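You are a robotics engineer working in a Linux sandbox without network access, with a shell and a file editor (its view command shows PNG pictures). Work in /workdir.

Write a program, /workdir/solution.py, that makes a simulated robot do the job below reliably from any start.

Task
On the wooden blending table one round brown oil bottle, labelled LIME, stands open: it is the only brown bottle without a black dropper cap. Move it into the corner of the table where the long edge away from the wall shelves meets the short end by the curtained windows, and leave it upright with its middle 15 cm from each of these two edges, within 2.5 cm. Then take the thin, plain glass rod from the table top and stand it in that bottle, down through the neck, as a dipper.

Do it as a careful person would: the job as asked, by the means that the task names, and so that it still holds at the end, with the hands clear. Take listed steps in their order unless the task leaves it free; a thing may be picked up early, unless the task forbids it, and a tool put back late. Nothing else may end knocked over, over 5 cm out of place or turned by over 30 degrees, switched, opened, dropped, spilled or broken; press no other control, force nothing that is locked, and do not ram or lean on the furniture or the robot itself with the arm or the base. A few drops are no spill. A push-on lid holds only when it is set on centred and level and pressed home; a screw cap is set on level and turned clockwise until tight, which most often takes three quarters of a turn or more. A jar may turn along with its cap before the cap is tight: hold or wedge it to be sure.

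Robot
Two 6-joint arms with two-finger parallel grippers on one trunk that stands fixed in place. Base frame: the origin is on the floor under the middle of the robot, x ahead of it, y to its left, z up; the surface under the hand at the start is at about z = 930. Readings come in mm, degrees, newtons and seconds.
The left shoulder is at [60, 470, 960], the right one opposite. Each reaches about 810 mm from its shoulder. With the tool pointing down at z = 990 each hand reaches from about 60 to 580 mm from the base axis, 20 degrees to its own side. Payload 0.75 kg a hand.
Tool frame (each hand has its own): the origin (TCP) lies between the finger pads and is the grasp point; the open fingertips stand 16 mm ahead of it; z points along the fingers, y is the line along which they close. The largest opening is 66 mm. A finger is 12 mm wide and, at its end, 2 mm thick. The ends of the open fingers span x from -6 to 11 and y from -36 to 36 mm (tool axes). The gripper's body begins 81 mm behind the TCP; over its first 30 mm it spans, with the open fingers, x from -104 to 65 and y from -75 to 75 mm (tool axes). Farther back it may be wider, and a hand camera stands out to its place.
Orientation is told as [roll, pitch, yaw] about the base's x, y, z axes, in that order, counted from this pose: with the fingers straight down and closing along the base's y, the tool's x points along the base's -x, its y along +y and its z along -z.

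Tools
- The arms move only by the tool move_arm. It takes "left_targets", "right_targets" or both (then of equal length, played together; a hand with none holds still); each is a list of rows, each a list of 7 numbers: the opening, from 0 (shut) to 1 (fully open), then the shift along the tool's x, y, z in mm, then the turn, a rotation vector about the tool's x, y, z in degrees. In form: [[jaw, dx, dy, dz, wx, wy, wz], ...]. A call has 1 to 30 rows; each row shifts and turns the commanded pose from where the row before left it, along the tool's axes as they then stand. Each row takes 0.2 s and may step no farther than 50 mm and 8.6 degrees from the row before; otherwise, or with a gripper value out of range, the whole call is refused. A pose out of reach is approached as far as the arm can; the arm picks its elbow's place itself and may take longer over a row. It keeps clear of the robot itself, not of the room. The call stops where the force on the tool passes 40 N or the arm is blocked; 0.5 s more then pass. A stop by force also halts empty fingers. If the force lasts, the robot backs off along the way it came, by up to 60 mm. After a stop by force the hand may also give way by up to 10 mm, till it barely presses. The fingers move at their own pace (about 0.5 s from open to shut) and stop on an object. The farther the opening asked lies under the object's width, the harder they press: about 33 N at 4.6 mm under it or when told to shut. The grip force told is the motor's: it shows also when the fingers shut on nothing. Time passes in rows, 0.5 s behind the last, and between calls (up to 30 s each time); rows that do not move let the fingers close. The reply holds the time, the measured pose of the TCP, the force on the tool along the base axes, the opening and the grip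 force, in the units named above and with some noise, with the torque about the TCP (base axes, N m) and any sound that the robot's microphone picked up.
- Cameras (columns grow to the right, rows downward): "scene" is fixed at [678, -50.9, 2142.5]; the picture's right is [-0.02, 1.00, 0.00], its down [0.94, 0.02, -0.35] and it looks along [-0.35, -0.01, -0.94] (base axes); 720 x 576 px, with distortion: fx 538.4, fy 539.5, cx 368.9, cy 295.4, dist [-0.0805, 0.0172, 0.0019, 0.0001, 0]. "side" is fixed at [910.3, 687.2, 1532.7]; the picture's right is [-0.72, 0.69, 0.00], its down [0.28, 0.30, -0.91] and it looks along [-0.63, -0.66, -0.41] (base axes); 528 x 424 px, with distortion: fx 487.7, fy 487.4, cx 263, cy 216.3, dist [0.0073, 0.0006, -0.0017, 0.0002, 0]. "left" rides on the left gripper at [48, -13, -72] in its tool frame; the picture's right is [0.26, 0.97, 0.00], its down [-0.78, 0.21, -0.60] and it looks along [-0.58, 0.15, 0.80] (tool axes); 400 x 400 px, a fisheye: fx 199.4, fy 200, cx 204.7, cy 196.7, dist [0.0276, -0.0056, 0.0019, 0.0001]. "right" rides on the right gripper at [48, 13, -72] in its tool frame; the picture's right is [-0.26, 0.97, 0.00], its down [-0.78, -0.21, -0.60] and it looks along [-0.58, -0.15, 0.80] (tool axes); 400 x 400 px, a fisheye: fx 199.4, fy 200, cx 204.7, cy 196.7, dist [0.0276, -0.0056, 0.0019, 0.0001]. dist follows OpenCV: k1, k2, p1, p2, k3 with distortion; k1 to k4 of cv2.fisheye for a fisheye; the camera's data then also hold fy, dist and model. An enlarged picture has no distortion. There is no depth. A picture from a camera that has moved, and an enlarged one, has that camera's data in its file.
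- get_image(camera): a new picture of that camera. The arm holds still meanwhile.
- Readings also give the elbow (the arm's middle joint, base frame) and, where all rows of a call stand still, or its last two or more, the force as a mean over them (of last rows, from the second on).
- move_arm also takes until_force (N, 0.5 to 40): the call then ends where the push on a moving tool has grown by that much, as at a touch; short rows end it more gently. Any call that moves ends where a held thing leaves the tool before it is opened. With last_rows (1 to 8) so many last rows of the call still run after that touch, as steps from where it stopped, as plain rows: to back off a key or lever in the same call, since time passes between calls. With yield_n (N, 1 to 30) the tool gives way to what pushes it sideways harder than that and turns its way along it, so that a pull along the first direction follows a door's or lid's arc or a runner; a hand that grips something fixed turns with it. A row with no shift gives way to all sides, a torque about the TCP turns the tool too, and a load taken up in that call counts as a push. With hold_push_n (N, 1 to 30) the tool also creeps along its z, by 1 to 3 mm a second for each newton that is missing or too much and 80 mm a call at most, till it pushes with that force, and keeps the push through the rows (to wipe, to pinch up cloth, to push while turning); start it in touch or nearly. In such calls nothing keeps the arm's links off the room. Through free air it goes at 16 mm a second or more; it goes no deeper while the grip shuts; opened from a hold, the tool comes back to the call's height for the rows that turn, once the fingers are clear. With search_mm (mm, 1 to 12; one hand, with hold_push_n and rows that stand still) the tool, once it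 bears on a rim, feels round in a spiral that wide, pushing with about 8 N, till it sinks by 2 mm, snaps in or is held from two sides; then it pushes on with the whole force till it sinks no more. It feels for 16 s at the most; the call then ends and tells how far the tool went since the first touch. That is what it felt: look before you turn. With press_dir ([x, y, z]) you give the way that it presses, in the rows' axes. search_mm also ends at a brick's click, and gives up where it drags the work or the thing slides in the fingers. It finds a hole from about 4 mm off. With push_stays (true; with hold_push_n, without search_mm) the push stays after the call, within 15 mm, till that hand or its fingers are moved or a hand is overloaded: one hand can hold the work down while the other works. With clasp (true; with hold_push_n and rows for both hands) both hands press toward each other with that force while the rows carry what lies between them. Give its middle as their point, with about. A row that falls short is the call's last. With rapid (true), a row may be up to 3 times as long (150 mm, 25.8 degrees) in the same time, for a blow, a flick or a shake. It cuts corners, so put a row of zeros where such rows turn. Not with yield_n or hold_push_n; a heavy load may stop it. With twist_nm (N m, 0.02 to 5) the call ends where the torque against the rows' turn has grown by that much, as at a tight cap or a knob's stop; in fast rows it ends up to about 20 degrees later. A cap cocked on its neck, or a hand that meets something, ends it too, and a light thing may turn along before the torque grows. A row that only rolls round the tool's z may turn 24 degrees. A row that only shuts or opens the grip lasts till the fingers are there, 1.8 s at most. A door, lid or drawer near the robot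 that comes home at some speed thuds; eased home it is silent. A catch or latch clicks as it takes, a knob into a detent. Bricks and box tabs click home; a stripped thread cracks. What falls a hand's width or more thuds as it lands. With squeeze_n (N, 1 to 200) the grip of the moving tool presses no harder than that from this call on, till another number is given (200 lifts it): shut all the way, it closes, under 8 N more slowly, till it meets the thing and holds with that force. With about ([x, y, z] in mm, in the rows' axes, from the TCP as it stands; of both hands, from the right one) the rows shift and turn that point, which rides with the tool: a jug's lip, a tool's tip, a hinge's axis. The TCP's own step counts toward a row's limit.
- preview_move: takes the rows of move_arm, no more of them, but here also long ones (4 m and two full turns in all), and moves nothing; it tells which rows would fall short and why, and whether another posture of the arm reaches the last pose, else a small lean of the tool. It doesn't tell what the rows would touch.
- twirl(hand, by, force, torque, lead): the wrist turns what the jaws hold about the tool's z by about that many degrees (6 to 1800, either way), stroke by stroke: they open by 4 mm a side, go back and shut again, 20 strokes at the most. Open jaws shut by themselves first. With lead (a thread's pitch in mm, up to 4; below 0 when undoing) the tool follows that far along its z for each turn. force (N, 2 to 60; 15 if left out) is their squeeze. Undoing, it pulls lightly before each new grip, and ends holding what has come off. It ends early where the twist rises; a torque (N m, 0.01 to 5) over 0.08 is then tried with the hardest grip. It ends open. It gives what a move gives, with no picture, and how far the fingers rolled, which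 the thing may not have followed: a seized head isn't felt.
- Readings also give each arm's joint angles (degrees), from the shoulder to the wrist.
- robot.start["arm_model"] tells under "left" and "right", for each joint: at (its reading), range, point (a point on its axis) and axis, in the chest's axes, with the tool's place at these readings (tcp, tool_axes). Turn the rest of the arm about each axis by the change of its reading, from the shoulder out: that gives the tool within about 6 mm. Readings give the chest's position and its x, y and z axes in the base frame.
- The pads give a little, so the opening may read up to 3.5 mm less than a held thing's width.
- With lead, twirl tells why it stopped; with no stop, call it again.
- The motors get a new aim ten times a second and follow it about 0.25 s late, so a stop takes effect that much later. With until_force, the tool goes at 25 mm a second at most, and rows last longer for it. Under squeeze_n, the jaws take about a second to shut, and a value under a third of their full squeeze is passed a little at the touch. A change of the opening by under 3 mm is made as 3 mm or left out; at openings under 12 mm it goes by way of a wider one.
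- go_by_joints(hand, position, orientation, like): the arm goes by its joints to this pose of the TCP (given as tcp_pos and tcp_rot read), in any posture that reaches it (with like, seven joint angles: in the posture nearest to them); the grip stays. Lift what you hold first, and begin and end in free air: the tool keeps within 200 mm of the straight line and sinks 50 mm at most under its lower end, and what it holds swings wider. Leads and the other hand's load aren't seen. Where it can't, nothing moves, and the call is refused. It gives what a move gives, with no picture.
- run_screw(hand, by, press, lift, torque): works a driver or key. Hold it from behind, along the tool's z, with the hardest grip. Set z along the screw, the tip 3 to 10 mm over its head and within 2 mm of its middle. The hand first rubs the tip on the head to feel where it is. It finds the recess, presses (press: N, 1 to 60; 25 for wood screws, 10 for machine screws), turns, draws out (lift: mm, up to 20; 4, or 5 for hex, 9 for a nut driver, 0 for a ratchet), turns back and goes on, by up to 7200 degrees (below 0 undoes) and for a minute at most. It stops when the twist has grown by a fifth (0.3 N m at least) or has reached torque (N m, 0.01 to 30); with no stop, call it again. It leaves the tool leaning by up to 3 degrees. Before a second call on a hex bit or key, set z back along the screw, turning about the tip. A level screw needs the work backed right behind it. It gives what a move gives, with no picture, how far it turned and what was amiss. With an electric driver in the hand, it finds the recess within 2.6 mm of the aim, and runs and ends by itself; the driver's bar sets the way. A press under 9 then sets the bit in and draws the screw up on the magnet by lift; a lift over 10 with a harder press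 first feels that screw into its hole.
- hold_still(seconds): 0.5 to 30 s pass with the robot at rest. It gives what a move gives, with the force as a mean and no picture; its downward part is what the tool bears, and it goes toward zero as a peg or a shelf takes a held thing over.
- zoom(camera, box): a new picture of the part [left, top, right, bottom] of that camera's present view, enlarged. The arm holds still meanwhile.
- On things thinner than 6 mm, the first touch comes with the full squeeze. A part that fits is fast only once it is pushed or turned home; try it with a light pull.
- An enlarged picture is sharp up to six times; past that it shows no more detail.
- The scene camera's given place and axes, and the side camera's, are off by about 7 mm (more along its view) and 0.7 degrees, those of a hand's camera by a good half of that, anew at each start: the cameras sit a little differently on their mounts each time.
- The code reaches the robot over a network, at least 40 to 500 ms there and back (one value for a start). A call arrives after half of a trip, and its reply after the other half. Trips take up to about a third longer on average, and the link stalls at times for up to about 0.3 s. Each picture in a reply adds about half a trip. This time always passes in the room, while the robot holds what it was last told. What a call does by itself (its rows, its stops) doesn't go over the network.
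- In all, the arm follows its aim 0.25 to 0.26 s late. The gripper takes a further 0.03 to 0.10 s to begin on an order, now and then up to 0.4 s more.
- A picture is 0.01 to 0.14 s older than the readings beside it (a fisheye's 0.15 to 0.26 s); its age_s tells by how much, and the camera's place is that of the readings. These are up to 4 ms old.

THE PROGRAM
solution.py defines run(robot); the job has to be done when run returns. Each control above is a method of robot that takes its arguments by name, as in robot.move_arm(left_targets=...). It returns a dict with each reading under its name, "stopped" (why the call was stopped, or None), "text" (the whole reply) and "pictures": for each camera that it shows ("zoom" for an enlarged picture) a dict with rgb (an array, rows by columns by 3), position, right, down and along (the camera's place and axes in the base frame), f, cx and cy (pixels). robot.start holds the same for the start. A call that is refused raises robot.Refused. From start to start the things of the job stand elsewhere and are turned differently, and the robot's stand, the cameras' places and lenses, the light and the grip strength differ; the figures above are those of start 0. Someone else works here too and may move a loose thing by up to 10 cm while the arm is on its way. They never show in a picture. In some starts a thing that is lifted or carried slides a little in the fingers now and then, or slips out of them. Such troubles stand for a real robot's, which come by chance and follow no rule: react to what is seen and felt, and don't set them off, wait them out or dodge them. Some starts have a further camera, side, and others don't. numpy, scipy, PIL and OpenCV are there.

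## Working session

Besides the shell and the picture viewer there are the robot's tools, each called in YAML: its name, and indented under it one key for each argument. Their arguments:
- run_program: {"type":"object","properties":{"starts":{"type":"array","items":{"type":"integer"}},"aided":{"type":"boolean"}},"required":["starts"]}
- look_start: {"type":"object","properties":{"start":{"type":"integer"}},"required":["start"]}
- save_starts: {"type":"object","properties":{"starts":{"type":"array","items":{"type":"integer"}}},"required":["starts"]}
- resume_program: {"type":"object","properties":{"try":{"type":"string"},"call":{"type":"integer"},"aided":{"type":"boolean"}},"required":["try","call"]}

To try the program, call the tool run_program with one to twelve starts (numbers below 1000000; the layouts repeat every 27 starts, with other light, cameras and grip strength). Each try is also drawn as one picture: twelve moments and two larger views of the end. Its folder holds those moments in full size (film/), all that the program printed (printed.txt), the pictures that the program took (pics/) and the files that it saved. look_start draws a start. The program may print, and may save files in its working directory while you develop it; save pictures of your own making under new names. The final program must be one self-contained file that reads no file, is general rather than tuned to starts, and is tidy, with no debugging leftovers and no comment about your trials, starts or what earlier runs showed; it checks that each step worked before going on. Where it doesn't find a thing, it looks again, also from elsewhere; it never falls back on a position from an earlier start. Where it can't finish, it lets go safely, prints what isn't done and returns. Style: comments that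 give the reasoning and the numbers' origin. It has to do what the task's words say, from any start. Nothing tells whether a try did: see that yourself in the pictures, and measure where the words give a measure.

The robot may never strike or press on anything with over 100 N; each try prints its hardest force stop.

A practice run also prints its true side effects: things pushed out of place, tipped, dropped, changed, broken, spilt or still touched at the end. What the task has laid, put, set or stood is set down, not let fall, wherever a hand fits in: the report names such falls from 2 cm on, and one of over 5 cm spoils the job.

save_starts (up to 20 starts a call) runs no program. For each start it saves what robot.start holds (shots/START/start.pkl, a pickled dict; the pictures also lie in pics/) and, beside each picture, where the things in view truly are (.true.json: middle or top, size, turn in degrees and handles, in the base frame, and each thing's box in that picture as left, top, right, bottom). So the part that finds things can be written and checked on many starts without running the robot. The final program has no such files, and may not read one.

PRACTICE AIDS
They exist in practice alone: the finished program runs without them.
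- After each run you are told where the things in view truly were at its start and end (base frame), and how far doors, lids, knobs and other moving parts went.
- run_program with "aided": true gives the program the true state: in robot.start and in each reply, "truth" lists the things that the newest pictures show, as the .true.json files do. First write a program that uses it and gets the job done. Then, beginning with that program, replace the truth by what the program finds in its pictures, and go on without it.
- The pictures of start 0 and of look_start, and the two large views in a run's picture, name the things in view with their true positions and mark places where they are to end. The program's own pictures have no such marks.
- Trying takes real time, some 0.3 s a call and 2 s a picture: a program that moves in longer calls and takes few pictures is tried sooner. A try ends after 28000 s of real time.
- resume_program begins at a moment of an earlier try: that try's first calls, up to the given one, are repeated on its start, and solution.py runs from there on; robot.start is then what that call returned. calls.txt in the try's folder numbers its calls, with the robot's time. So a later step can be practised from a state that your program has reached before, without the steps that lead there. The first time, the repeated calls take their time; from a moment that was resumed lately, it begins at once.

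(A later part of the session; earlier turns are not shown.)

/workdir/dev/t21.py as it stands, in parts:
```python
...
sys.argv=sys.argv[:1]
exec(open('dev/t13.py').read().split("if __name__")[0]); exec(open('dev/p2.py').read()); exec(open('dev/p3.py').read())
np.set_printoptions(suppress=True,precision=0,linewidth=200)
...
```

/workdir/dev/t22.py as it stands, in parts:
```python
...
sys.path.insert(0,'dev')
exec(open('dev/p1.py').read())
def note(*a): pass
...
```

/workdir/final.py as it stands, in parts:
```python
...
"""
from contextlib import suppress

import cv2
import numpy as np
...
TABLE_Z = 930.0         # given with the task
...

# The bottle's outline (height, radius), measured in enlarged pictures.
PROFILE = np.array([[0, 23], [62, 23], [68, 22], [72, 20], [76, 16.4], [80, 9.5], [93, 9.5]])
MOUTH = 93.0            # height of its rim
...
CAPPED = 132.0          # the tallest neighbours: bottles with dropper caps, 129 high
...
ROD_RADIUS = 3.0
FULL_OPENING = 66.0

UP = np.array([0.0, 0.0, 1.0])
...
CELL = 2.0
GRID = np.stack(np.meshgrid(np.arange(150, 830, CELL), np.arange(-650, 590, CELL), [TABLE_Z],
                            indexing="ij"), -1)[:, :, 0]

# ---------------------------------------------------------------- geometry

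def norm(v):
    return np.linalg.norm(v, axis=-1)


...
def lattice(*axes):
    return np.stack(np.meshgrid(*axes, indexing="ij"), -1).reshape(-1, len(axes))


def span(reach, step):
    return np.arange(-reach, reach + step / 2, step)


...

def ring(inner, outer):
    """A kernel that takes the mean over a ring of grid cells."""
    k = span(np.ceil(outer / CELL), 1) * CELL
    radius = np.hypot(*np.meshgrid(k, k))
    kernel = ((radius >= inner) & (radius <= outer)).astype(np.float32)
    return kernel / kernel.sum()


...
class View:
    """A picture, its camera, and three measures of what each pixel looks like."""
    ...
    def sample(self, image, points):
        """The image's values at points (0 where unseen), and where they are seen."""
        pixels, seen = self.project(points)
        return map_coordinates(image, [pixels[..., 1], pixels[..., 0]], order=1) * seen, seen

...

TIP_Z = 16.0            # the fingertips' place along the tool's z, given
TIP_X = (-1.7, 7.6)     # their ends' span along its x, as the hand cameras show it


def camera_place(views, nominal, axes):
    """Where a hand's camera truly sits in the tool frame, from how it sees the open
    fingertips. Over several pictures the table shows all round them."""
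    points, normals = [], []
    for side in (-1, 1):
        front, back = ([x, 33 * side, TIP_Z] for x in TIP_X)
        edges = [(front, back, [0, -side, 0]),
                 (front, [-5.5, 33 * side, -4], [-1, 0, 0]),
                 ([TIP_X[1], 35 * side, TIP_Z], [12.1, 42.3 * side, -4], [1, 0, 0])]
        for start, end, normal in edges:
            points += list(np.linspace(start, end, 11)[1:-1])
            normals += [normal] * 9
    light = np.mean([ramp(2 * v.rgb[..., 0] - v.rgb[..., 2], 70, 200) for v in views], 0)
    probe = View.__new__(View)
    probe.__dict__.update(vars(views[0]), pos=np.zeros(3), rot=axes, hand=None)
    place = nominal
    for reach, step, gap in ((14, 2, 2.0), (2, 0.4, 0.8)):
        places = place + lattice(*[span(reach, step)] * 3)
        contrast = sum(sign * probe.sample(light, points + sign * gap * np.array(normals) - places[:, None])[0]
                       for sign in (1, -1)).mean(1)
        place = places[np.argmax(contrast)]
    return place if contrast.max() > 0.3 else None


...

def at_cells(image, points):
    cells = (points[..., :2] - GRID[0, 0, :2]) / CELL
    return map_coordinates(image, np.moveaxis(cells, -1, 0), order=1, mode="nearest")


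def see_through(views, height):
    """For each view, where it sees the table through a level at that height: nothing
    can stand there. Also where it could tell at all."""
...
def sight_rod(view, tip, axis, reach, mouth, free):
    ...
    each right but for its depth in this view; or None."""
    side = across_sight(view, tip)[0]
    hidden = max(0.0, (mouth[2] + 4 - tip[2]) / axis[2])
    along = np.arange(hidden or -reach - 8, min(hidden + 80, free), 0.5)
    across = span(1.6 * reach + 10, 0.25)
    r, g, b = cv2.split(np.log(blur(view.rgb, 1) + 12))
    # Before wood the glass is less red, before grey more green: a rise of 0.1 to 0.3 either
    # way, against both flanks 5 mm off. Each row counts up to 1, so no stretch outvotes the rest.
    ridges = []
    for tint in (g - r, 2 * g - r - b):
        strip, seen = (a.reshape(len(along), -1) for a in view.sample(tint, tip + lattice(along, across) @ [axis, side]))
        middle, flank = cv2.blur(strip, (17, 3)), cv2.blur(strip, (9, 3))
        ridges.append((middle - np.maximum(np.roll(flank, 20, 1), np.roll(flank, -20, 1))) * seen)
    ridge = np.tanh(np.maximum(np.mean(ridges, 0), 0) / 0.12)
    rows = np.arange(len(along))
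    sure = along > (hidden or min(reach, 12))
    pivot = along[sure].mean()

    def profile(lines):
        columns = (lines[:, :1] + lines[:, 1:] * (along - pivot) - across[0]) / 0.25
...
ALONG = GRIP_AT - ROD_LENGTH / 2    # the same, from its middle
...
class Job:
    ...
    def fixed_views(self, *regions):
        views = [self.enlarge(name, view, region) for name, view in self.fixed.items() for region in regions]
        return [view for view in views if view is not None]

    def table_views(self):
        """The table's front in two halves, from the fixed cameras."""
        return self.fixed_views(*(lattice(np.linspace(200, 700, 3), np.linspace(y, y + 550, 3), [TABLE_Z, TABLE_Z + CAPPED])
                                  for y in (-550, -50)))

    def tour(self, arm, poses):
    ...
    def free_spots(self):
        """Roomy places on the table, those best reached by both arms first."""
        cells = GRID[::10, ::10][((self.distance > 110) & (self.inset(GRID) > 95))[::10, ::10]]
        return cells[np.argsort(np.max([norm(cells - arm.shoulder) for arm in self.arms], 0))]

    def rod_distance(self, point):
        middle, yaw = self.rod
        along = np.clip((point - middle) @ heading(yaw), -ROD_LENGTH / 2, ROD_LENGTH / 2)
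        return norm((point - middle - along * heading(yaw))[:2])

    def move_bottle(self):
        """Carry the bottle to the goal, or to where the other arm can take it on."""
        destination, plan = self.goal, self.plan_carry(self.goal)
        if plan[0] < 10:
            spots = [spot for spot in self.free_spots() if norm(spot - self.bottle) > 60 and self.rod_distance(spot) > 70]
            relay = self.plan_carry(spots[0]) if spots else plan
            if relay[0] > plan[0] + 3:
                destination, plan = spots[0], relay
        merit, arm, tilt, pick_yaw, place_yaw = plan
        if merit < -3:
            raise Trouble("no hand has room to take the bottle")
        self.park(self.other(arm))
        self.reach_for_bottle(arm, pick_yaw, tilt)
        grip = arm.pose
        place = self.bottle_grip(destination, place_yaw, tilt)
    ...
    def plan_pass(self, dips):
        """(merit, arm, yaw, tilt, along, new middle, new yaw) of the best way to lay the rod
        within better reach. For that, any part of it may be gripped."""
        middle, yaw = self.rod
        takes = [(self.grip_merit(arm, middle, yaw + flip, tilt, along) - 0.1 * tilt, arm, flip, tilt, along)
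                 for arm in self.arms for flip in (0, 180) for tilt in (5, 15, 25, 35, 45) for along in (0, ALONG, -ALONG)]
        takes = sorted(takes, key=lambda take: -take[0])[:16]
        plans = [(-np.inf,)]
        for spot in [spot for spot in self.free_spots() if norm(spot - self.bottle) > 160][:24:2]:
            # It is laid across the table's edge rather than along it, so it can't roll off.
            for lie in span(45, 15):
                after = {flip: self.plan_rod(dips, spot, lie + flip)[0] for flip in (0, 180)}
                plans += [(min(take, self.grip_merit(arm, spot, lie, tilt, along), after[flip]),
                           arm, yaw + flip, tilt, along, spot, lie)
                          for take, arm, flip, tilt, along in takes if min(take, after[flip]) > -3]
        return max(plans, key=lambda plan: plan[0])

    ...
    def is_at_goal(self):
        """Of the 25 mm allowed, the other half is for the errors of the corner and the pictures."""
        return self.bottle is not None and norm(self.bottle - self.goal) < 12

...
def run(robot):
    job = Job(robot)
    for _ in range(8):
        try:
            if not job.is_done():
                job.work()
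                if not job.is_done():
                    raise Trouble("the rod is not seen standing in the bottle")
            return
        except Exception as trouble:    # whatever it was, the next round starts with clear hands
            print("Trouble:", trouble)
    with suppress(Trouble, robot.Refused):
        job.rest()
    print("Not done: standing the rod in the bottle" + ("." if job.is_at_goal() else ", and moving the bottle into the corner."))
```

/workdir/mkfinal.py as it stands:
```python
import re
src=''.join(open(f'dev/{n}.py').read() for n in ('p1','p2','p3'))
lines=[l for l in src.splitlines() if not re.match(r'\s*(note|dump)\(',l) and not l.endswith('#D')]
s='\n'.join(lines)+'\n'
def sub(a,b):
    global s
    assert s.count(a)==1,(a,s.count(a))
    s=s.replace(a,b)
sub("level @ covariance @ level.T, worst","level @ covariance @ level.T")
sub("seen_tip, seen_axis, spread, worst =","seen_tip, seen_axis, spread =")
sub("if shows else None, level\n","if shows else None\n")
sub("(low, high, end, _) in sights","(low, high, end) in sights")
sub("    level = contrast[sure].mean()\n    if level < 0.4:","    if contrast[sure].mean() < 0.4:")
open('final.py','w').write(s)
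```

```bash
cd /workdir && python3 - <<'EOF'
def edit(f,pairs):
    s=open(f).read()
    for a,b in pairs:
        assert s.count(a)==1,(a,s.count(a))
        s=s.replace(a,b)
    open(f,'w').write(s)
edit('dev/p1.py',[
("from contextlib import suppress\n","from contextlib import suppress\nfrom copy import copy\n"),
("""TIP_Z = 16.0            # the fingertips' place along the tool's z, given
TIP_X = (-1.7, 7.6)     # their ends' span along its x, as the hand cameras show it


""",""),
("""# The bottle's outline (height, radius), measured in enlarged pictures.
""","""# The things' sizes are measured in enlarged pictures; first the bottle's outline (height, radius).
"""),
("""FULL_OPENING = 66.0
""","""
FULL_OPENING = 66.0     # of the gripper, given
TIP_Z = 16.0            # the fingertips' place along the tool's z, given
TIP_X = (-1.7, 7.6)     # their ends' span along its x, as the hand cameras show it
"""),
("""    probe = View.__new__(View)
    probe.__dict__.update(vars(views[0]), pos=np.zeros(3), rot=axes, hand=None)
""","""    probe = copy(views[0])      # the same lens, but in the tool frame
    probe.pos, probe.rot, probe.hand = np.zeros(3), axes, None
"""),
("""def at_cells(image, points):
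    cells = (points[..., :2] - GRID[0, 0, :2]) / CELL
    return map_coordinates(image, np.moveaxis(cells, -1, 0), order=1, mode="nearest")


""",""),
("""def ring(inner, outer):""","""def at_cells(image, points):
    \"\"\"The values at points of an image that lies on GRID.\"\"\"
    cells = (points[..., :2] - GRID[0, 0, :2]) / CELL
    return map_coordinates(image, np.moveaxis(cells, -1, 0), order=1, mode="nearest")


def ring(inner, outer):"""),
("""    ridges = []
    for tint in (g - r, 2 * g - r - b):
        strip, seen = (a.reshape(len(along), -1) for a in view.sample(tint, tip + lattice(along, across) @ [axis, side]))
""","""    ridges, points = [], tip + lattice(along, across) @ [axis, side]
    for tint in (g - r, 2 * g - r - b):
        strip, seen = (a.reshape(len(along), -1) for a in view.sample(tint, points))
"""),
("# ---------------------------------------------------------------- geometry","# ---------------------------------------------------------------- geometry and grids"),
])
edit('dev/p3.py',[
("""        return self.fixed_views(*(lattice(np.linspace(200, 700, 3), np.linspace(y, y + 550, 3), [TABLE_Z, TABLE_Z + CAPPED])
                                  for y in (-550, -50)))
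""","""        heights = [TABLE_Z, TABLE_Z + CAPPED]
        return self.fixed_views(*(lattice([200, 450, 700], y + span(275, 275), heights) for y in (-275, 225)))
"""),
("""            spots = [spot for spot in self.free_spots() if norm(spot - self.bottle) > 60 and self.rod_distance(spot) > 70]
""","""            spots = [spot for spot in self.free_spots()
                     if norm(spot - self.bottle) > 60 and self.rod_distance(spot) > 70]
"""),
("""                 for arm in self.arms for flip in (0, 180) for tilt in (5, 15, 25, 35, 45) for along in (0, ALONG, -ALONG)]
""","""                 for arm in self.arms for flip in (0, 180)
                 for tilt in (5, 15, 25, 35, 45) for along in (0, ALONG, -ALONG)]
"""),
("""    print("Not done: standing the rod in the bottle" + ("." if job.is_at_goal() else ", and moving the bottle into the corner."))
""","""    if not job.is_at_goal():
        print("Not done: moving the bottle into the corner.")
    print("Not done: standing the rod in the bottle.")
"""),
])
EOF
python3 mkfinal.py && python3 -m py_compile final.py && python3 lint.py final.py | grep -v "methods \[\]"; awk 'length>120' final.py; python3 -c "
import numpy as np
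print(-275+np.arange(-275,275+137.5,275),225+np.arange(-275,275+137.5,275))"; sed -n '/^# -* the job/,/^class Watch/p' final.py | head -5; grep -n -B3 -A3 "^$" final.py | awk '/^[0-9]+:$/{c++; if(c>2)print "3 blanks", $0; next}{c=0}'
```

```text
unused top ['run']
unused attrs set()
try_move UNDEFINED {'step'}
move UNDEFINED {'step'}
[-550. -275.    0.] [-50. 225. 500.]
# ---------------------------------------------------------------- the job

BOTTLE_GRIP = 44.0      # grip height: on the straight wall, just over the centre of mass
CARRY = 16.0            # carried low, a bottle that slips has not far to go
GRIP_AT = 118.0         # from the rod's tip: the fingers end 30 mm over the neck
```

```bash
cd /workdir && cp final.py solution.py && sed -n '1,60p' solution.py && sed -n '/^class Watch/,$p' solution.py
```

```text
"""Move the open oil bottle into the table's corner and stand the glass rod in it.

The arms' readings are off by degrees and the bottle's neck leaves 4 mm of play,
so no reading is trusted alone. The table's wood grain is the common reference:
each picture is matched to a map of the grain, which tells where its camera, and
with it the hand, truly is. The rod is then steered by its picture against the
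neck's, seen from two sides.

Lengths are in mm and angles in degrees. A pose is a pair (position, tool axes).
"""
from contextlib import suppress
from copy import copy

import cv2
import numpy as np
from scipy.ndimage import map_coordinates
from scipy.spatial.transform import Rotation

TABLE_Z = 930.0         # given with the task
INSET = 150.0           # the bottle's middle from both edges, as asked

# The things' sizes are measured in enlarged pictures; first the bottle's outline (height, radius).
PROFILE = np.array([[0, 23], [62, 23], [68, 22], [72, 20], [76, 16.4], [80, 9.5], [93, 9.5]])
MOUTH = 93.0            # height of its rim
FLOOR = 4.0             # height of its floor inside
CAPPED = 132.0          # the tallest neighbours: bottles with dropper caps, 129 high
ROD_LENGTH = 160.0
ROD_RADIUS = 3.0

FULL_OPENING = 66.0     # of the gripper, given
TIP_Z = 16.0            # the fingertips' place along the tool's z, given
TIP_X = (-1.7, 7.6)     # their ends' span along its x, as the hand cameras show it

UP = np.array([0.0, 0.0, 1.0])
DOWN = np.diag([-1.0, 1.0, -1.0])       # tool axes at orientation [0, 0, 0]

# A grid on the table over all that the arms can reach.
CELL = 2.0
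GRID = np.stack(np.meshgrid(np.arange(150, 830, CELL), np.arange(-650, 590, CELL), [TABLE_Z],
                            indexing="ij"), -1)[:, :, 0]


# ---------------------------------------------------------------- geometry and grids

def norm(v):
    return np.linalg.norm(v, axis=-1)


def unit(v):
    return v / norm(v)[..., None]


def turned(rotvec):
    return Rotation.from_rotvec(rotvec, degrees=True).as_matrix()


def rotvec(matrix):
    return Rotation.from_matrix(matrix).as_rotvec(degrees=True)


class Watch:
    """The cameras' watch on the rod that one hand holds over the bottle. The free hand looks
    from stations round the bottle, known by the yaw of their view."""

    def __init__(self, job, holder, poses):
        self.job, self.holder, self.arm = job, holder, job.other(holder)
        self.mouth = job.bottle + MOUTH * UP
        self.station = self.view = None
        self.stations = {}
        self.blind = set()      # stations with too little of the table in view to tell their place
        taken = np.vstack([holder.volume(pose) for pose in poses])
        for yaw in self.arm.radial(job.bottle) + span(60, 10):
            facing = 50 < (yaw - bearing(poses[0][1][:, 2])) % 360 < 310
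            for slope, distance in ((38, 270), (35, 310), (28, 380), (24, 440)):
                pose = self.arm.viewpoint(self.mouth + 25 * UP, yaw, slope, distance)
                points = self.arm.volume(pose)
                # The curtains hang about 250 mm past the table's end.
                along, inward = ((points - job.corner) @ job.normals.T).T
                if (facing and self.arm.slack(pose) > 0 and norm(points[:, None] - taken).min() > 60
                        and (inward[along > 50] > -190).all()):
                    self.stations[yaw] = pose
                    break

    def poses_between(self, first, last):
        yaws = sorted(yaw for yaw in self.stations if min(first, last) <= yaw <= max(first, last))
        return [self.stations[yaw] for yaw in (yaws if first <= last else yaws[::-1])]

    def go(self, yaw):
        """Go round the bottle from station to station, which keeps clear of the other hand, and look."""
        entry = min(self.stations, key=lambda a: abs(a - self.arm.radial(self.mouth)))
        if not self.arm.way:
            self.arm.travel(self.stations[entry])
            self.station = entry
        self.arm.way = self.poses_between(entry, yaw)
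        self.arm.move(*self.poses_between(self.station, yaw))
        self.station, self.view = yaw, self.arm.look(self.job.grain)
        if self.view is None:
            self.blind.add(yaw)

    def sight(self, camera, view, tip, axis, reach, free):
        """One camera's sight of the rod, corrected by where that picture has the bottle's neck."""
        close = view and self.job.enlarge(camera, view, self.mouth + lattice([-35, 35], [-35, 35], [-30, 110]))
        offset = close and fit_neck(close, self.job.bottle)
        if offset is None:
            return []
        close.pos = close.pos - offset
        found = sight_rod(close, tip, axis, reach, self.mouth, free)
        return [(close.pos, found)] if found else []

    def locate(self, tip, axis, doubt, free):
        """The rod's tip and axis, if it is seen from two sides at least; else None. The free hand
        looks from where it is, then across the direction that is known least, till that is good to 1 mm."""
        sights, unused = [], set(self.stations) - self.blind
        for name, view in self.job.fixed.items():
            if unit(view.pos - self.mouth)[2] < 0.8:        # from overhead a rod is too short
                sights += self.sight(name, view, tip, axis, 2 * doubt, free)
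        for looks in range(6):
            seen_tip, seen_axis, spread = triangulate_rod(sights, tip, axis, doubt, self.mouth)
            variances, directions = np.linalg.eigh(spread)
            if variances[1] < 1 or looks == 5 or not unused:
                break
            if not (self.arm.way and self.station in unused):
                self.go(min(unused, key=lambda yaw: abs(heading(yaw)[:2] @ directions[:, 1])))
            unused.remove(self.station)
            sights += self.sight(self.arm.name, self.view, tip, axis, 2 * doubt, free)
        return (seen_tip, seen_axis) if len(sights) > 1 and variances[1] < 1.8 ** 2 else None

    def measure(self, rod, doubt):
        """The held rod's tip and axis in the tool frame, as the cameras show them."""
        position, axes = self.holder.pose
        found = self.locate(position + axes @ rod[0], axes @ rod[1], doubt, free=GRIP_AT - 12)
        if found is None:
            raise Trouble("the rod and the bottle's neck were not seen from two sides")
        return (found[0] - position) @ axes, found[1] @ axes

    def rod_stands(self):
        """Whether the rod rises out of the neck, in which it may lean by up to 15 degrees."""
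        found = self.locate(self.job.bottle + FLOOR * UP, UP, doubt=12, free=ROD_LENGTH - 22)
        return found is not None and miss_at(self.mouth, *found) < 8


def run(robot):
    job = Job(robot)
    for _ in range(8):
        try:
            if not job.is_done():
                job.work()
                if not job.is_done():
                    raise Trouble("the rod is not seen standing in the bottle")
            return
        except Exception as trouble:    # whatever it was, the next round starts with clear hands
            print("Trouble:", trouble)
    with suppress(Trouble, robot.Refused):
        job.rest()
    if not job.is_at_goal():
        print("Not done: moving the bottle into the corner.")
    print("Not done: standing the rod in the bottle.")
```

run_program:
  starts: [40500,40501,40502,40503,40504,40505,40506,40507,40508,40509,40510,40511]

```text
start 40500: the program ran to its end; ended at 306 s after 193 calls; force stops 0; side effects: none; picture: runs/021_start40500/film.png
truly, at the start (base frame, mm): dropper bottle middle [469.0, -37.0, 977.0], turned -71.0 degrees; blending table left end top [360.0, -250.0, 930.0], turned -90.0 degrees; glass rod middle [340.0, -150.0, 933.0], turned -90.0 degrees; dropper cap middle [527.0, -150.0, 1004.0], turned -126.0 degrees; dropper cap middle [420.0, -350.0, 985.0], turned -90.0 degrees; dropper bottle middle [527.0, -150.0, 977.0], turned -126.0 degrees; dropper cap middle [575.0, -55.0, 1004.0], turned -73.0 degrees; dropper cap middle [568.0, -291.0, 1004.0], turned 72.0 degrees; dropper bottle middle [575.0, -55.0, 977.0], turned -73.0 degrees; dropper cap middle [568.0, -344.0, 1004.0], turned -133.0 degrees; dropper bottle middle [568.0, -291.0, 977.0], turned 72.0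 degrees; dropper cap middle [622.0, -253.0, 1004.0], turned 142.0 degrees; dropper cap middle [562.0, -394.0, 1004.0], turned -43.0 degrees; dropper bottle middle [622.0, -160.0, 994.0], turned 35.0 degrees; dropper bottle middle [568.0, -344.0, 977.0], turned -133.0 degrees; dropper cap middle [650.0, -65.0, 1004.0], turned -168.0 degrees
truly, at the end (base frame, mm): dropper bottle middle [386.0, 141.0, 977.0], turned -65.0 degrees; blending table left end top [360.0, -250.0, 930.0], turned -90.0 degrees; glass rod middle [385.0, 141.0, 1014.0], turned -13.0 degrees; dropper cap middle [420.0, -350.0, 985.0], turned -90.0 degrees; dropper cap middle [562.0, -394.0, 1004.0], turned -43.0 degrees; dropper cap middle [576.0, -455.0, 1004.0], turned 167.0 degrees; dropper cap middle [568.0, -344.0, 1004.0], turned -133.0 degrees; dropper bottle middle [562.0, -394.0, 977.0], turned -43.0 degrees; dropper bottle middle [576.0, -455.0, 977.0], turned 167.0 degrees; dropper cap middle [568.0, -291.0, 1004.0], turned 72.0 degrees; dropper bottle middle [568.0, -344.0, 977.0], turned -133.0 degrees; dropper bottle middle [568.0, -291.0, 977.0], turned 72.0 degrees
Trouble: the fingers closed to 0.0 mm, not on the rod

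start 40501: the program ran to its end; ended at 341 s after 208 calls; force stops 0; side effects: none; picture: runs/021_start40501/film.png
truly, at the start (base frame, mm): dropper bottle middle [480.0, -53.0, 977.0], turned 168.0 degrees; blending table left end top [360.0, -250.0, 930.0], turned -90.0 degrees; glass rod middle [340.0, -150.0, 933.0], turned -90.0 degrees; dropper cap middle [420.0, -350.0, 985.0], turned -90.0 degrees; dropper cap middle [562.0, -393.0, 1004.0], turned -43.0 degrees; dropper cap middle [576.0, -455.0, 1004.0], turned 167.0 degrees; dropper cap middle [568.0, -344.0, 1004.0], turned -133.0 degrees; dropper bottle middle [562.0, -393.0, 977.0], turned -43.0 degrees; dropper bottle middle [576.0, -455.0, 977.0], turned 167.0 degrees; dropper cap middle [568.0, -291.0, 1004.0], turned 72.0 degrees; dropper bottle middle [568.0, -344.0, 977.0], turned -133.0 degrees; dropper bottle middle [568.0, -291.0, 977.0], turned 72.0 degrees; dropper bottle middle [666.0, -450.0, 994.0], turned 146.0 degrees; dropper bottle middle [666.0, -501.0, 994.0], turned -145.0 degrees; dropper cap middle [623.0, -252.0, 1004.0], turned 142.0 degrees; dropper cap middle [680.0, -563.0, 1004.0], turned 162.0 degrees
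truly, at the end (base frame, mm): dropper bottle middle [386.0, 142.0, 977.0], turned -173.0 degrees; blending table left end top [360.0, -250.0, 930.0], turned -90.0 degrees; glass rod middle [388.0, 142.0, 1014.0], turned -151.0 degrees; dropper cap middle [420.0, -350.0, 985.0], turned -90.0 degrees; dropper cap middle [562.0, -393.0, 1004.0], turned -43.0 degrees; dropper cap middle [576.0, -455.0, 1004.0], turned 167.0 degrees; dropper cap middle [568.0, -344.0, 1004.0], turned -133.0 degrees; dropper bottle middle [562.0, -393.0, 977.0], turned -43.0 degrees; dropper bottle middle [576.0, -455.0, 977.0], turned 167.0 degrees; dropper cap middle [568.0, -291.0, 1004.0], turned 72.0 degrees; dropper bottle middle [568.0, -344.0, 977.0], turned -133.0 degrees; dropper bottle middle [568.0, -291.0, 977.0], turned 72.0 degrees
Trouble: the rod does not lie where it was seen

start 40502: the program ran to its end; ended at 263 s after 163 calls; force stops 0; side effects: none; picture: runs/021_start40502/film.png
truly, at the start (base frame, mm): dropper bottle middle [531.0, -23.0, 977.0], turned 110.0 degrees; blending table left end top [410.0, -300.0, 930.0], turned -90.0 degrees; glass rod middle [390.0, -200.0, 933.0], turned -90.0 degrees; dropper cap middle [470.0, -400.0, 985.0], turned -90.0 degrees; dropper cap middle [612.0, -443.0, 1004.0], turned -43.0 degrees; dropper cap middle [618.0, -394.0, 1004.0], turned -133.0 degrees; dropper cap middle [626.0, -505.0, 1004.0], turned 167.0 degrees; dropper bottle middle [612.0, -443.0, 977.0], turned -43.0 degrees; dropper cap middle [618.0, -341.0, 1004.0], turned 72.0 degrees; dropper bottle middle [618.0, -394.0, 977.0], turned -133.0 degrees; dropper bottle middle [626.0, -505.0, 977.0], turned 167.0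 degrees; dropper bottle middle [618.0, -341.0, 977.0], turned 72.0 degrees; dropper cap middle [577.0, -199.0, 1004.0], turned -126.0 degrees; dropper cap middle [673.0, -302.0, 1004.0], turned 142.0 degrees; dropper bottle middle [577.0, -199.0, 977.0], turned -126.0 degrees
truly, at the end (base frame, mm): dropper bottle middle [435.0, 93.0, 977.0], turned 138.0 degrees; blending table left end top [410.0, -300.0, 930.0], turned -90.0 degrees; glass rod middle [435.0, 92.0, 1014.0], turned -49.0 degrees; dropper cap middle [470.0, -400.0, 985.0], turned -90.0 degrees; dropper cap middle [612.0, -443.0, 1004.0], turned -43.0 degrees; dropper cap middle [618.0, -394.0, 1004.0], turned -133.0 degrees; dropper cap middle [626.0, -505.0, 1004.0], turned 167.0 degrees; dropper bottle middle [612.0, -443.0, 977.0], turned -43.0 degrees; dropper cap middle [618.0, -341.0, 1004.0], turned 72.0 degrees; dropper bottle middle [618.0, -394.0, 977.0], turned -133.0 degrees; dropper bottle middle [626.0, -505.0, 977.0], turned 167.0 degrees

start 40503: the program ran to its end; ended at 306 s after 176 calls; force stops 0; side effects: none; picture: runs/021_start40503/film.png
truly, at the start (base frame, mm): dropper bottle middle [425.0, -39.0, 977.0], turned -87.0 degrees; blending table left end top [360.0, -250.0, 930.0], turned -90.0 degrees; glass rod middle [340.0, -150.0, 933.0], turned -90.0 degrees; dropper cap middle [420.0, -350.0, 985.0], turned -90.0 degrees; dropper cap middle [562.0, -393.0, 1004.0], turned -43.0 degrees; dropper cap middle [576.0, -455.0, 1004.0], turned 167.0 degrees; dropper cap middle [568.0, -344.0, 1004.0], turned -133.0 degrees; dropper bottle middle [562.0, -393.0, 977.0], turned -43.0 degrees; dropper bottle middle [576.0, -455.0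, 977.0], turned 167.0 degrees; dropper cap middle [568.0, -291.0, 1004.0], turned 72.0 degrees; dropper bottle middle [568.0, -344.0, 977.0], turned -133.0 degrees; dropper bottle middle [568.0, -291.0, 977.0], turned 72.0 degrees; dropper bottle middle [666.0, -450.0, 994.0], turned 146.0 degrees; dropper cap middle [623.0, -252.0, 1004.0], turned 142.0 degrees; dropper bottle middle [666.0, -501.0, 994.0], turned -145.0 degrees; dropper cap middle [680.0, -563.0, 1004.0], turned 162.0 degrees
truly, at the end (base frame, mm): dropper bottle middle [387.0, 140.0, 977.0], turned -95.0 degrees; blending table left end top [360.0, -250.0, 930.0], turned -90.0 degrees; glass rod middle [386.0, 138.0, 1014.0], turned -44.0 degrees; dropper cap middle [420.0, -350.0, 985.0], turned -90.0 degrees; dropper cap middle [562.0, -393.0, 1004.0], turned -43.0 degrees; dropper cap middle [576.0, -455.0, 1004.0], turned 167.0 degrees; dropper cap middle [568.0, -344.0, 1004.0], turned -133.0 degrees; dropper bottle middle [562.0, -393.0, 977.0], turned -43.0 degrees; dropper bottle middle [576.0, -455.0, 977.0], turned 167.0 degrees; dropper cap middle [568.0, -291.0, 1004.0], turned 72.0 degrees; dropper bottle middle [568.0, -344.0, 977.0], turned -133.0 degrees; dropper bottle middle [568.0, -291.0, 977.0], turned 72.0 degrees

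start 40504: the program ran to its end; ended at 331 s after 213 calls; force stops 0; side effects: none; picture: runs/021_start40504/film.png
truly, at the start (base frame, mm): dropper bottle middle [557.0, -144.0, 977.0], turned 81.0 degrees; blending table left end top [460.0, -250.0, 930.0], turned -90.0 degrees; glass rod middle [440.0, -150.0, 933.0], turned -90.0 degrees; dropper cap middle [520.0, -350.0, 985.0], turned -90.0 degrees; dropper cap middle [627.0, -150.0, 1004.0], turned -126.0 degrees; dropper bottle middle [627.0, -150.0, 977.0], turned -126.0 degrees; dropper cap middle [668.0, -291.0, 1004.0], turned 72.0 degrees; dropper cap middle [668.0, -344.0, 1004.0], turned -133.0 degrees
truly, at the end (base frame, mm): dropper bottle middle [484.0, 145.0, 977.0], turned 172.0 degrees; blending table left end top [460.0, -250.0, 930.0], turned -90.0 degrees; glass rod middle [483.0, 146.0, 1014.0], turned -53.0 degrees; dropper cap middle [520.0, -350.0, 985.0], turned -90.0 degrees

start 40505: the program ran to its end; ended at 300 s after 190 calls; force stops 0; side effects: none; picture: runs/021_start40505/film.png
truly, at the start (base frame, mm): dropper bottle middle [514.0, 18.0, 977.0], turned -84.0 degrees; blending table left end top [360.0, -250.0, 930.0], turned -90.0 degrees; glass rod middle [340.0, -150.0, 933.0], turned -90.0 degrees; dropper cap middle [420.0, -350.0, 985.0], turned -90.0 degrees; dropper cap middle [562.0, -393.0, 1004.0], turned -43.0 degrees; dropper cap middle [576.0, -455.0, 1004.0], turned 167.0 degrees; dropper cap middle [568.0, -344.0, 1004.0], turned -133.0 degrees; dropper bottle middle [562.0, -393.0, 977.0], turned -43.0 degrees; dropper bottle middle [576.0, -455.0, 977.0], turned 167.0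 degrees; dropper cap middle [568.0, -291.0, 1004.0], turned 72.0 degrees; dropper bottle middle [568.0, -344.0, 977.0], turned -133.0 degrees; dropper bottle middle [568.0, -291.0, 977.0], turned 72.0 degrees; dropper cap middle [623.0, -252.0, 1004.0], turned 142.0 degrees; dropper bottle middle [666.0, -450.0, 994.0], turned 146.0 degrees; dropper bottle middle [666.0, -501.0, 994.0], turned -145.0 degrees; dropper cap middle [527.0, -149.0, 1004.0], turned -126.0 degrees
truly, at the end (base frame, mm): dropper bottle middle [383.0, 147.0, 977.0], turned -52.0 degrees; blending table left end top [360.0, -250.0, 930.0], turned -90.0 degrees; glass rod middle [384.0, 146.0, 1014.0], turned 58.0 degrees; dropper cap middle [420.0, -350.0, 985.0], turned -90.0 degrees; dropper cap middle [562.0, -393.0, 1004.0], turned -43.0 degrees; dropper cap middle [576.0, -455.0, 1004.0], turned 167.0 degrees; dropper cap middle [568.0, -344.0, 1004.0], turned -133.0 degrees; dropper bottle middle [562.0, -393.0, 977.0], turned -43.0 degrees; dropper bottle middle [576.0, -455.0, 977.0], turned 167.0 degrees; dropper cap middle [568.0, -291.0, 1004.0], turned 72.0 degrees; dropper bottle middle [568.0, -344.0, 977.0], turned -133.0 degrees; dropper bottle middle [568.0, -291.0, 977.0], turned 72.0 degrees
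Trouble: the rod does not lie where it was seen

start 40506: the program ran to its end; ended at 260 s after 159 calls; force stops 0; side effects: none; picture: runs/021_start40506/film.png
truly, at the start (base frame, mm): dropper bottle middle [479.0, -71.0, 977.0], turned 159.0 degrees; blending table left end top [410.0, -300.0, 930.0], turned -90.0 degrees; glass rod middle [390.0, -200.0, 933.0], turned -90.0 degrees; dropper cap middle [470.0, -400.0, 985.0], turned -90.0 degrees; dropper cap middle [577.0, -200.0, 1004.0], turned -126.0 degrees; dropper bottle middle [577.0, -200.0, 977.0], turned -126.0 degrees; dropper cap middle [625.0, -105.0, 1004.0], turned -73.0 degrees; dropper cap middle [618.0, -341.0, 1004.0], turned 72.0 degrees; dropper bottle middle [625.0, -105.0, 977.0], turned -73.0 degrees; dropper cap middle [618.0, -394.0, 1004.0], turned -133.0 degrees; dropper bottle middle [618.0, -341.0, 977.0], turned 72.0 degrees; dropper cap middle [672.0, -303.0, 1004.0], turned 142.0 degrees; dropper cap middle [612.0, -444.0, 1004.0], turned -43.0 degrees
truly, at the end (base frame, mm): dropper bottle middle [438.0, 97.0, 977.0], turned 170.0 degrees; blending table left end top [410.0, -300.0, 930.0], turned -90.0 degrees; glass rod middle [437.0, 94.0, 1014.0], turned -50.0 degrees; dropper cap middle [470.0, -400.0, 985.0], turned -90.0 degrees; dropper cap middle [612.0, -444.0, 1004.0], turned -43.0 degrees; dropper cap middle [618.0, -394.0, 1004.0], turned -133.0 degrees; dropper cap middle [626.0, -505.0, 1004.0], turned 167.0 degrees; dropper bottle middle [612.0, -444.0, 977.0], turned -43.0 degrees; dropper cap middle [618.0, -341.0, 1004.0], turned 72.0 degrees; dropper bottle middle [618.0, -394.0, 977.0], turned -133.0 degrees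; dropper bottle middle [626.0, -505.0, 977.0], turned 167.0 degrees; dropper bottle middle [618.0, -341.0, 977.0], turned 72.0 degrees

start 40507: the program ran to its end; ended at 373 s after 198 calls; force stops 0; side effects: none; picture: runs/021_start40507/film.png
truly, at the start (base frame, mm): dropper bottle middle [463.0, -78.0, 977.0], turned -74.0 degrees; blending table left end top [410.0, -300.0, 930.0], turned -90.0 degrees; glass rod middle [390.0, -200.0, 933.0], turned -90.0 degrees; dropper cap middle [577.0, -200.0, 1004.0], turned -126.0 degrees; dropper cap middle [470.0, -400.0, 985.0], turned -90.0 degrees; dropper bottle middle [577.0, -200.0, 977.0], turned -126.0 degrees; dropper cap middle [625.0, -105.0, 1004.0], turned -73.0 degrees
truly, at the end (base frame, mm): dropper bottle middle [436.0, 96.0, 977.0], turned -46.0 degrees; blending table left end top [410.0, -300.0, 930.0], turned -90.0 degrees; glass rod middle [435.0, 97.0, 1014.0], turned -111.0 degrees; dropper cap middle [470.0, -400.0, 985.0], turned -90.0 degrees; dropper cap middle [612.0, -444.0, 1004.0], turned -43.0 degrees; dropper cap middle [618.0, -394.0, 1004.0], turned -133.0 degrees; dropper cap middle [626.0, -505.0, 1004.0], turned 167.0 degrees; dropper bottle middle [612.0, -444.0, 977.0], turned -43.0 degrees; dropper cap middle [618.0, -341.0, 1004.0], turned 72.0 degrees; dropper bottle middle [618.0, -394.0, 977.0], turned -133.0 degrees; dropper bottle middle [626.0, -505.0, 977.0], turned 167.0 degrees
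Trouble: the rod does not lie where it was seen

start 40508: the program ran to its end; ended at 287 s after 185 calls; force stops 0; side effects: none; picture: runs/021_start40508/film.png
truly, at the start (base frame, mm): dropper bottle middle [406.0, -98.0, 977.0], turned -73.0 degrees; blending table left end top [360.0, -250.0, 930.0], turned -90.0 degrees; glass rod middle [340.0, -150.0, 933.0], turned -90.0 degrees; dropper cap middle [420.0, -350.0, 985.0], turned -90.0 degrees; dropper cap middle [562.0, -393.0, 1004.0], turned -43.0 degrees; dropper cap middle [576.0, -455.0, 1004.0], turned 167.0 degrees; dropper cap middle [568.0, -344.0, 1004.0], turned -133.0 degrees; dropper bottle middle [562.0, -393.0, 977.0], turned -43.0 degrees; dropper bottle middle [576.0, -455.0, 977.0], turned 167.0 degrees; dropper cap middle [568.0, -291.0, 1004.0], turned 72.0 degrees; dropper bottle middle [568.0, -344.0, 977.0], turned -133.0 degrees; dropper bottle middle [568.0, -291.0, 977.0], turned 72.0 degrees; dropper bottle middle [666.0, -450.0, 994.0], turned 146.0 degrees; dropper cap middle [623.0, -252.0, 1004.0], turned 142.0 degrees; dropper bottle middle [666.0, -501.0, 994.0], turned -145.0 degrees; dropper cap middle [680.0, -563.0, 1004.0], turned 162.0 degrees
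truly, at the end (base frame, mm): dropper bottle middle [387.0, 142.0, 977.0], turned -13.0 degrees; blending table left end top [360.0, -250.0, 930.0], turned -90.0 degrees; glass rod middle [388.0, 140.0, 1014.0], turned 156.0 degrees; dropper cap middle [420.0, -350.0, 985.0], turned -90.0 degrees; dropper cap middle [562.0, -393.0, 1004.0], turned -43.0 degrees; dropper cap middle [576.0, -455.0, 1004.0], turned 167.0 degrees; dropper cap middle [568.0, -344.0, 1004.0], turned -133.0 degrees; dropper bottle middle [562.0, -393.0, 977.0], turned -43.0 degrees; dropper bottle middle [576.0, -455.0, 977.0], turned 167.0 degrees; dropper cap middle [568.0, -291.0, 1004.0], turned 72.0 degrees; dropper bottle middle [568.0, -344.0, 977.0], turned -133.0 degrees; dropper bottle middle [568.0, -291.0, 977.0], turned 72.0 degrees

start 40509: the program ran to its end; ended at 378 s after 209 calls; force stops 0; side effects: none; picture: runs/021_start40509/film.png
truly, at the start (base frame, mm): dropper bottle middle [457.0, 38.0, 977.0], turned 86.0 degrees; blending table left end top [410.0, -100.0, 930.0], turned -90.0 degrees; glass rod middle [390.0, 0.0, 933.0], turned -90.0 degrees; dropper cap middle [470.0, -200.0, 985.0], turned -90.0 degrees; dropper cap middle [577.0, 1.0, 1004.0], turned -126.0 degrees; dropper cap middle [625.0, 95.0, 1004.0], turned -73.0 degrees; dropper cap middle [626.0, -305.0, 1004.0], turned 167.0 degrees; dropper cap middle [612.0, -243.0, 1004.0], turned -43.0 degrees; dropper bottle middle [577.0, 1.0, 977.0], turned -126.0 degrees; dropper bottle middle [625.0, 95.0, 977.0], turned -73.0 degrees; dropper bottle middle [626.0, -305.0, 977.0], turned 167.0 degrees; dropper cap middle [684.0, 238.0, 1004.0], turned -123.0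 degrees; dropper bottle middle [612.0, -243.0, 977.0], turned -43.0 degrees; dropper cap middle [700.0, 181.0, 1004.0], turned 147.0 degrees; dropper cap middle [618.0, -194.0, 1004.0], turned -133.0 degrees; dropper cap middle [700.0, 85.0, 1004.0], turned -168.0 degrees
truly, at the end (base frame, mm): dropper bottle middle [436.0, 291.0, 977.0], turned 102.0 degrees; blending table left end top [410.0, -100.0, 930.0], turned -90.0 degrees; glass rod middle [436.0, 293.0, 1014.0], turned -131.0 degrees; dropper cap middle [470.0, -200.0, 985.0], turned -90.0 degrees; dropper cap middle [626.0, -305.0, 1004.0], turned 167.0 degrees

start 40510: the program ran to its end; ended at 258 s after 158 calls; force stops 0; side effects: none; picture: runs/021_start40510/film.png
truly, at the start (base frame, mm): dropper bottle middle [417.0, -75.0, 977.0], turned 138.0 degrees; blending table left end top [360.0, -300.0, 930.0], turned -90.0 degrees; glass rod middle [340.0, -200.0, 933.0], turned -90.0 degrees; dropper cap middle [420.0, -400.0, 985.0], turned -90.0 degrees; dropper cap middle [562.0, -443.0, 1004.0], turned -43.0 degrees; dropper cap middle [568.0, -394.0, 1004.0], turned -133.0 degrees; dropper cap middle [576.0, -505.0, 1004.0], turned 167.0 degrees; dropper cap middle [568.0, -341.0, 1004.0], turned 72.0 degrees; dropper bottle middle [562.0, -443.0, 977.0], turned -43.0 degrees; dropper bottle middle [568.0, -394.0, 977.0], turned -133.0 degrees; dropper bottle middle [576.0, -505.0, 977.0], turned 167.0 degrees; dropper bottle middle [568.0, -341.0, 977.0], turned 72.0 degrees; dropper cap middle [527.0, -199.0, 1004.0], turned -126.0 degrees; dropper cap middle [623.0, -302.0, 1004.0], turned 142.0 degrees; dropper bottle middle [527.0, -199.0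, 977.0], turned -126.0 degrees; dropper bottle middle [663.0, -443.0, 994.0], turned 170.0 degrees
truly, at the end (base frame, mm): dropper bottle middle [384.0, 97.0, 977.0], turned 136.0 degrees; blending table left end top [360.0, -300.0, 930.0], turned -90.0 degrees; glass rod middle [383.0, 99.0, 1014.0], turned -43.0 degrees; dropper cap middle [420.0, -400.0, 985.0], turned -90.0 degrees; dropper cap middle [562.0, -443.0, 1004.0], turned -43.0 degrees; dropper cap middle [568.0, -394.0, 1004.0], turned -133.0 degrees; dropper cap middle [576.0, -505.0, 1004.0], turned 167.0 degrees; dropper bottle middle [562.0, -443.0, 977.0], turned -43.0 degrees; dropper cap middle [568.0, -341.0, 1004.0], turned 72.0 degrees; dropper bottle middle [568.0, -394.0, 977.0], turned -133.0 degrees; dropper bottle middle [576.0, -505.0, 977.0], turned 167.0 degrees; dropper bottle middle [568.0, -341.0, 977.0], turned 72.0 degrees; dropper cap middle [527.0, -199.0, 1004.0], turned -126.0 degrees; dropper bottle middle [527.0, -199.0, 977.0], turned -126.0 degrees; dropper cap middle [623.0, -302.0, 1004.0], turned 142.0 degrees

start 40511: the program ran to its end; ended at 242 s after 160 calls; force stops 0; side effects: none; picture: runs/021_start40511/film.png
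truly, at the start (base frame, mm): dropper bottle middle [464.0, 18.0, 977.0], turned -161.0 degrees; blending table left end top [360.0, -200.0, 930.0], turned -90.0 degrees; glass rod middle [340.0, -100.0, 933.0], turned -90.0 degrees; dropper cap middle [420.0, -300.0, 985.0], turned -90.0 degrees; dropper cap middle [576.0, -405.0, 1004.0], turned 167.0 degrees; dropper cap middle [562.0, -343.0, 1004.0], turned -43.0 degrees; dropper bottle middle [576.0, -405.0, 977.0], turned 167.0 degrees; dropper cap middle [568.0, -294.0, 1004.0], turned -133.0 degrees; dropper bottle middle [562.0, -343.0, 977.0], turned -43.0 degrees; dropper bottle middle [568.0, -294.0, 977.0], turned -133.0 degrees; dropper cap middle [568.0, -241.0, 1004.0], turned 72.0 degrees; dropper cap middle [634.0, 138.0, 1004.0], turned -123.0 degrees; dropper cap middle [575.0, -5.0, 1004.0], turned -73.0 degrees; dropper bottle middle [568.0, -241.0, 977.0], turned 72.0 degrees; dropper cap middle [650.0, 81.0, 1004.0], turned 147.0 degrees; dropper cap middle [680.0, -513.0, 1004.0], turned 162.0 degrees
truly, at the end (base frame, mm): dropper bottle middle [387.0, 192.0, 977.0], turned -174.0 degrees; blending table left end top [360.0, -200.0, 930.0], turned -90.0 degrees; glass rod middle [386.0, 195.0, 1014.0], turned -12.0 degrees; dropper cap middle [420.0, -300.0, 985.0], turned -90.0 degrees; dropper cap middle [576.0, -405.0, 1004.0], turned 167.0 degrees; dropper cap middle [562.0, -343.0, 1004.0], turned -43.0 degrees; dropper bottle middle [576.0, -405.0, 977.0], turned 167.0 degrees; dropper bottle middle [562.0, -343.0, 977.0], turned -43.0 degrees; dropper cap middle [568.0, -294.0, 1004.0], turned -133.0 degrees; dropper bottle middle [568.0, -294.0, 977.0], turned -133.0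 degrees; dropper cap middle [568.0, -241.0, 1004.0], turned 72.0 degrees; dropper bottle middle [568.0, -241.0, 977.0], turned 72.0 degrees
```

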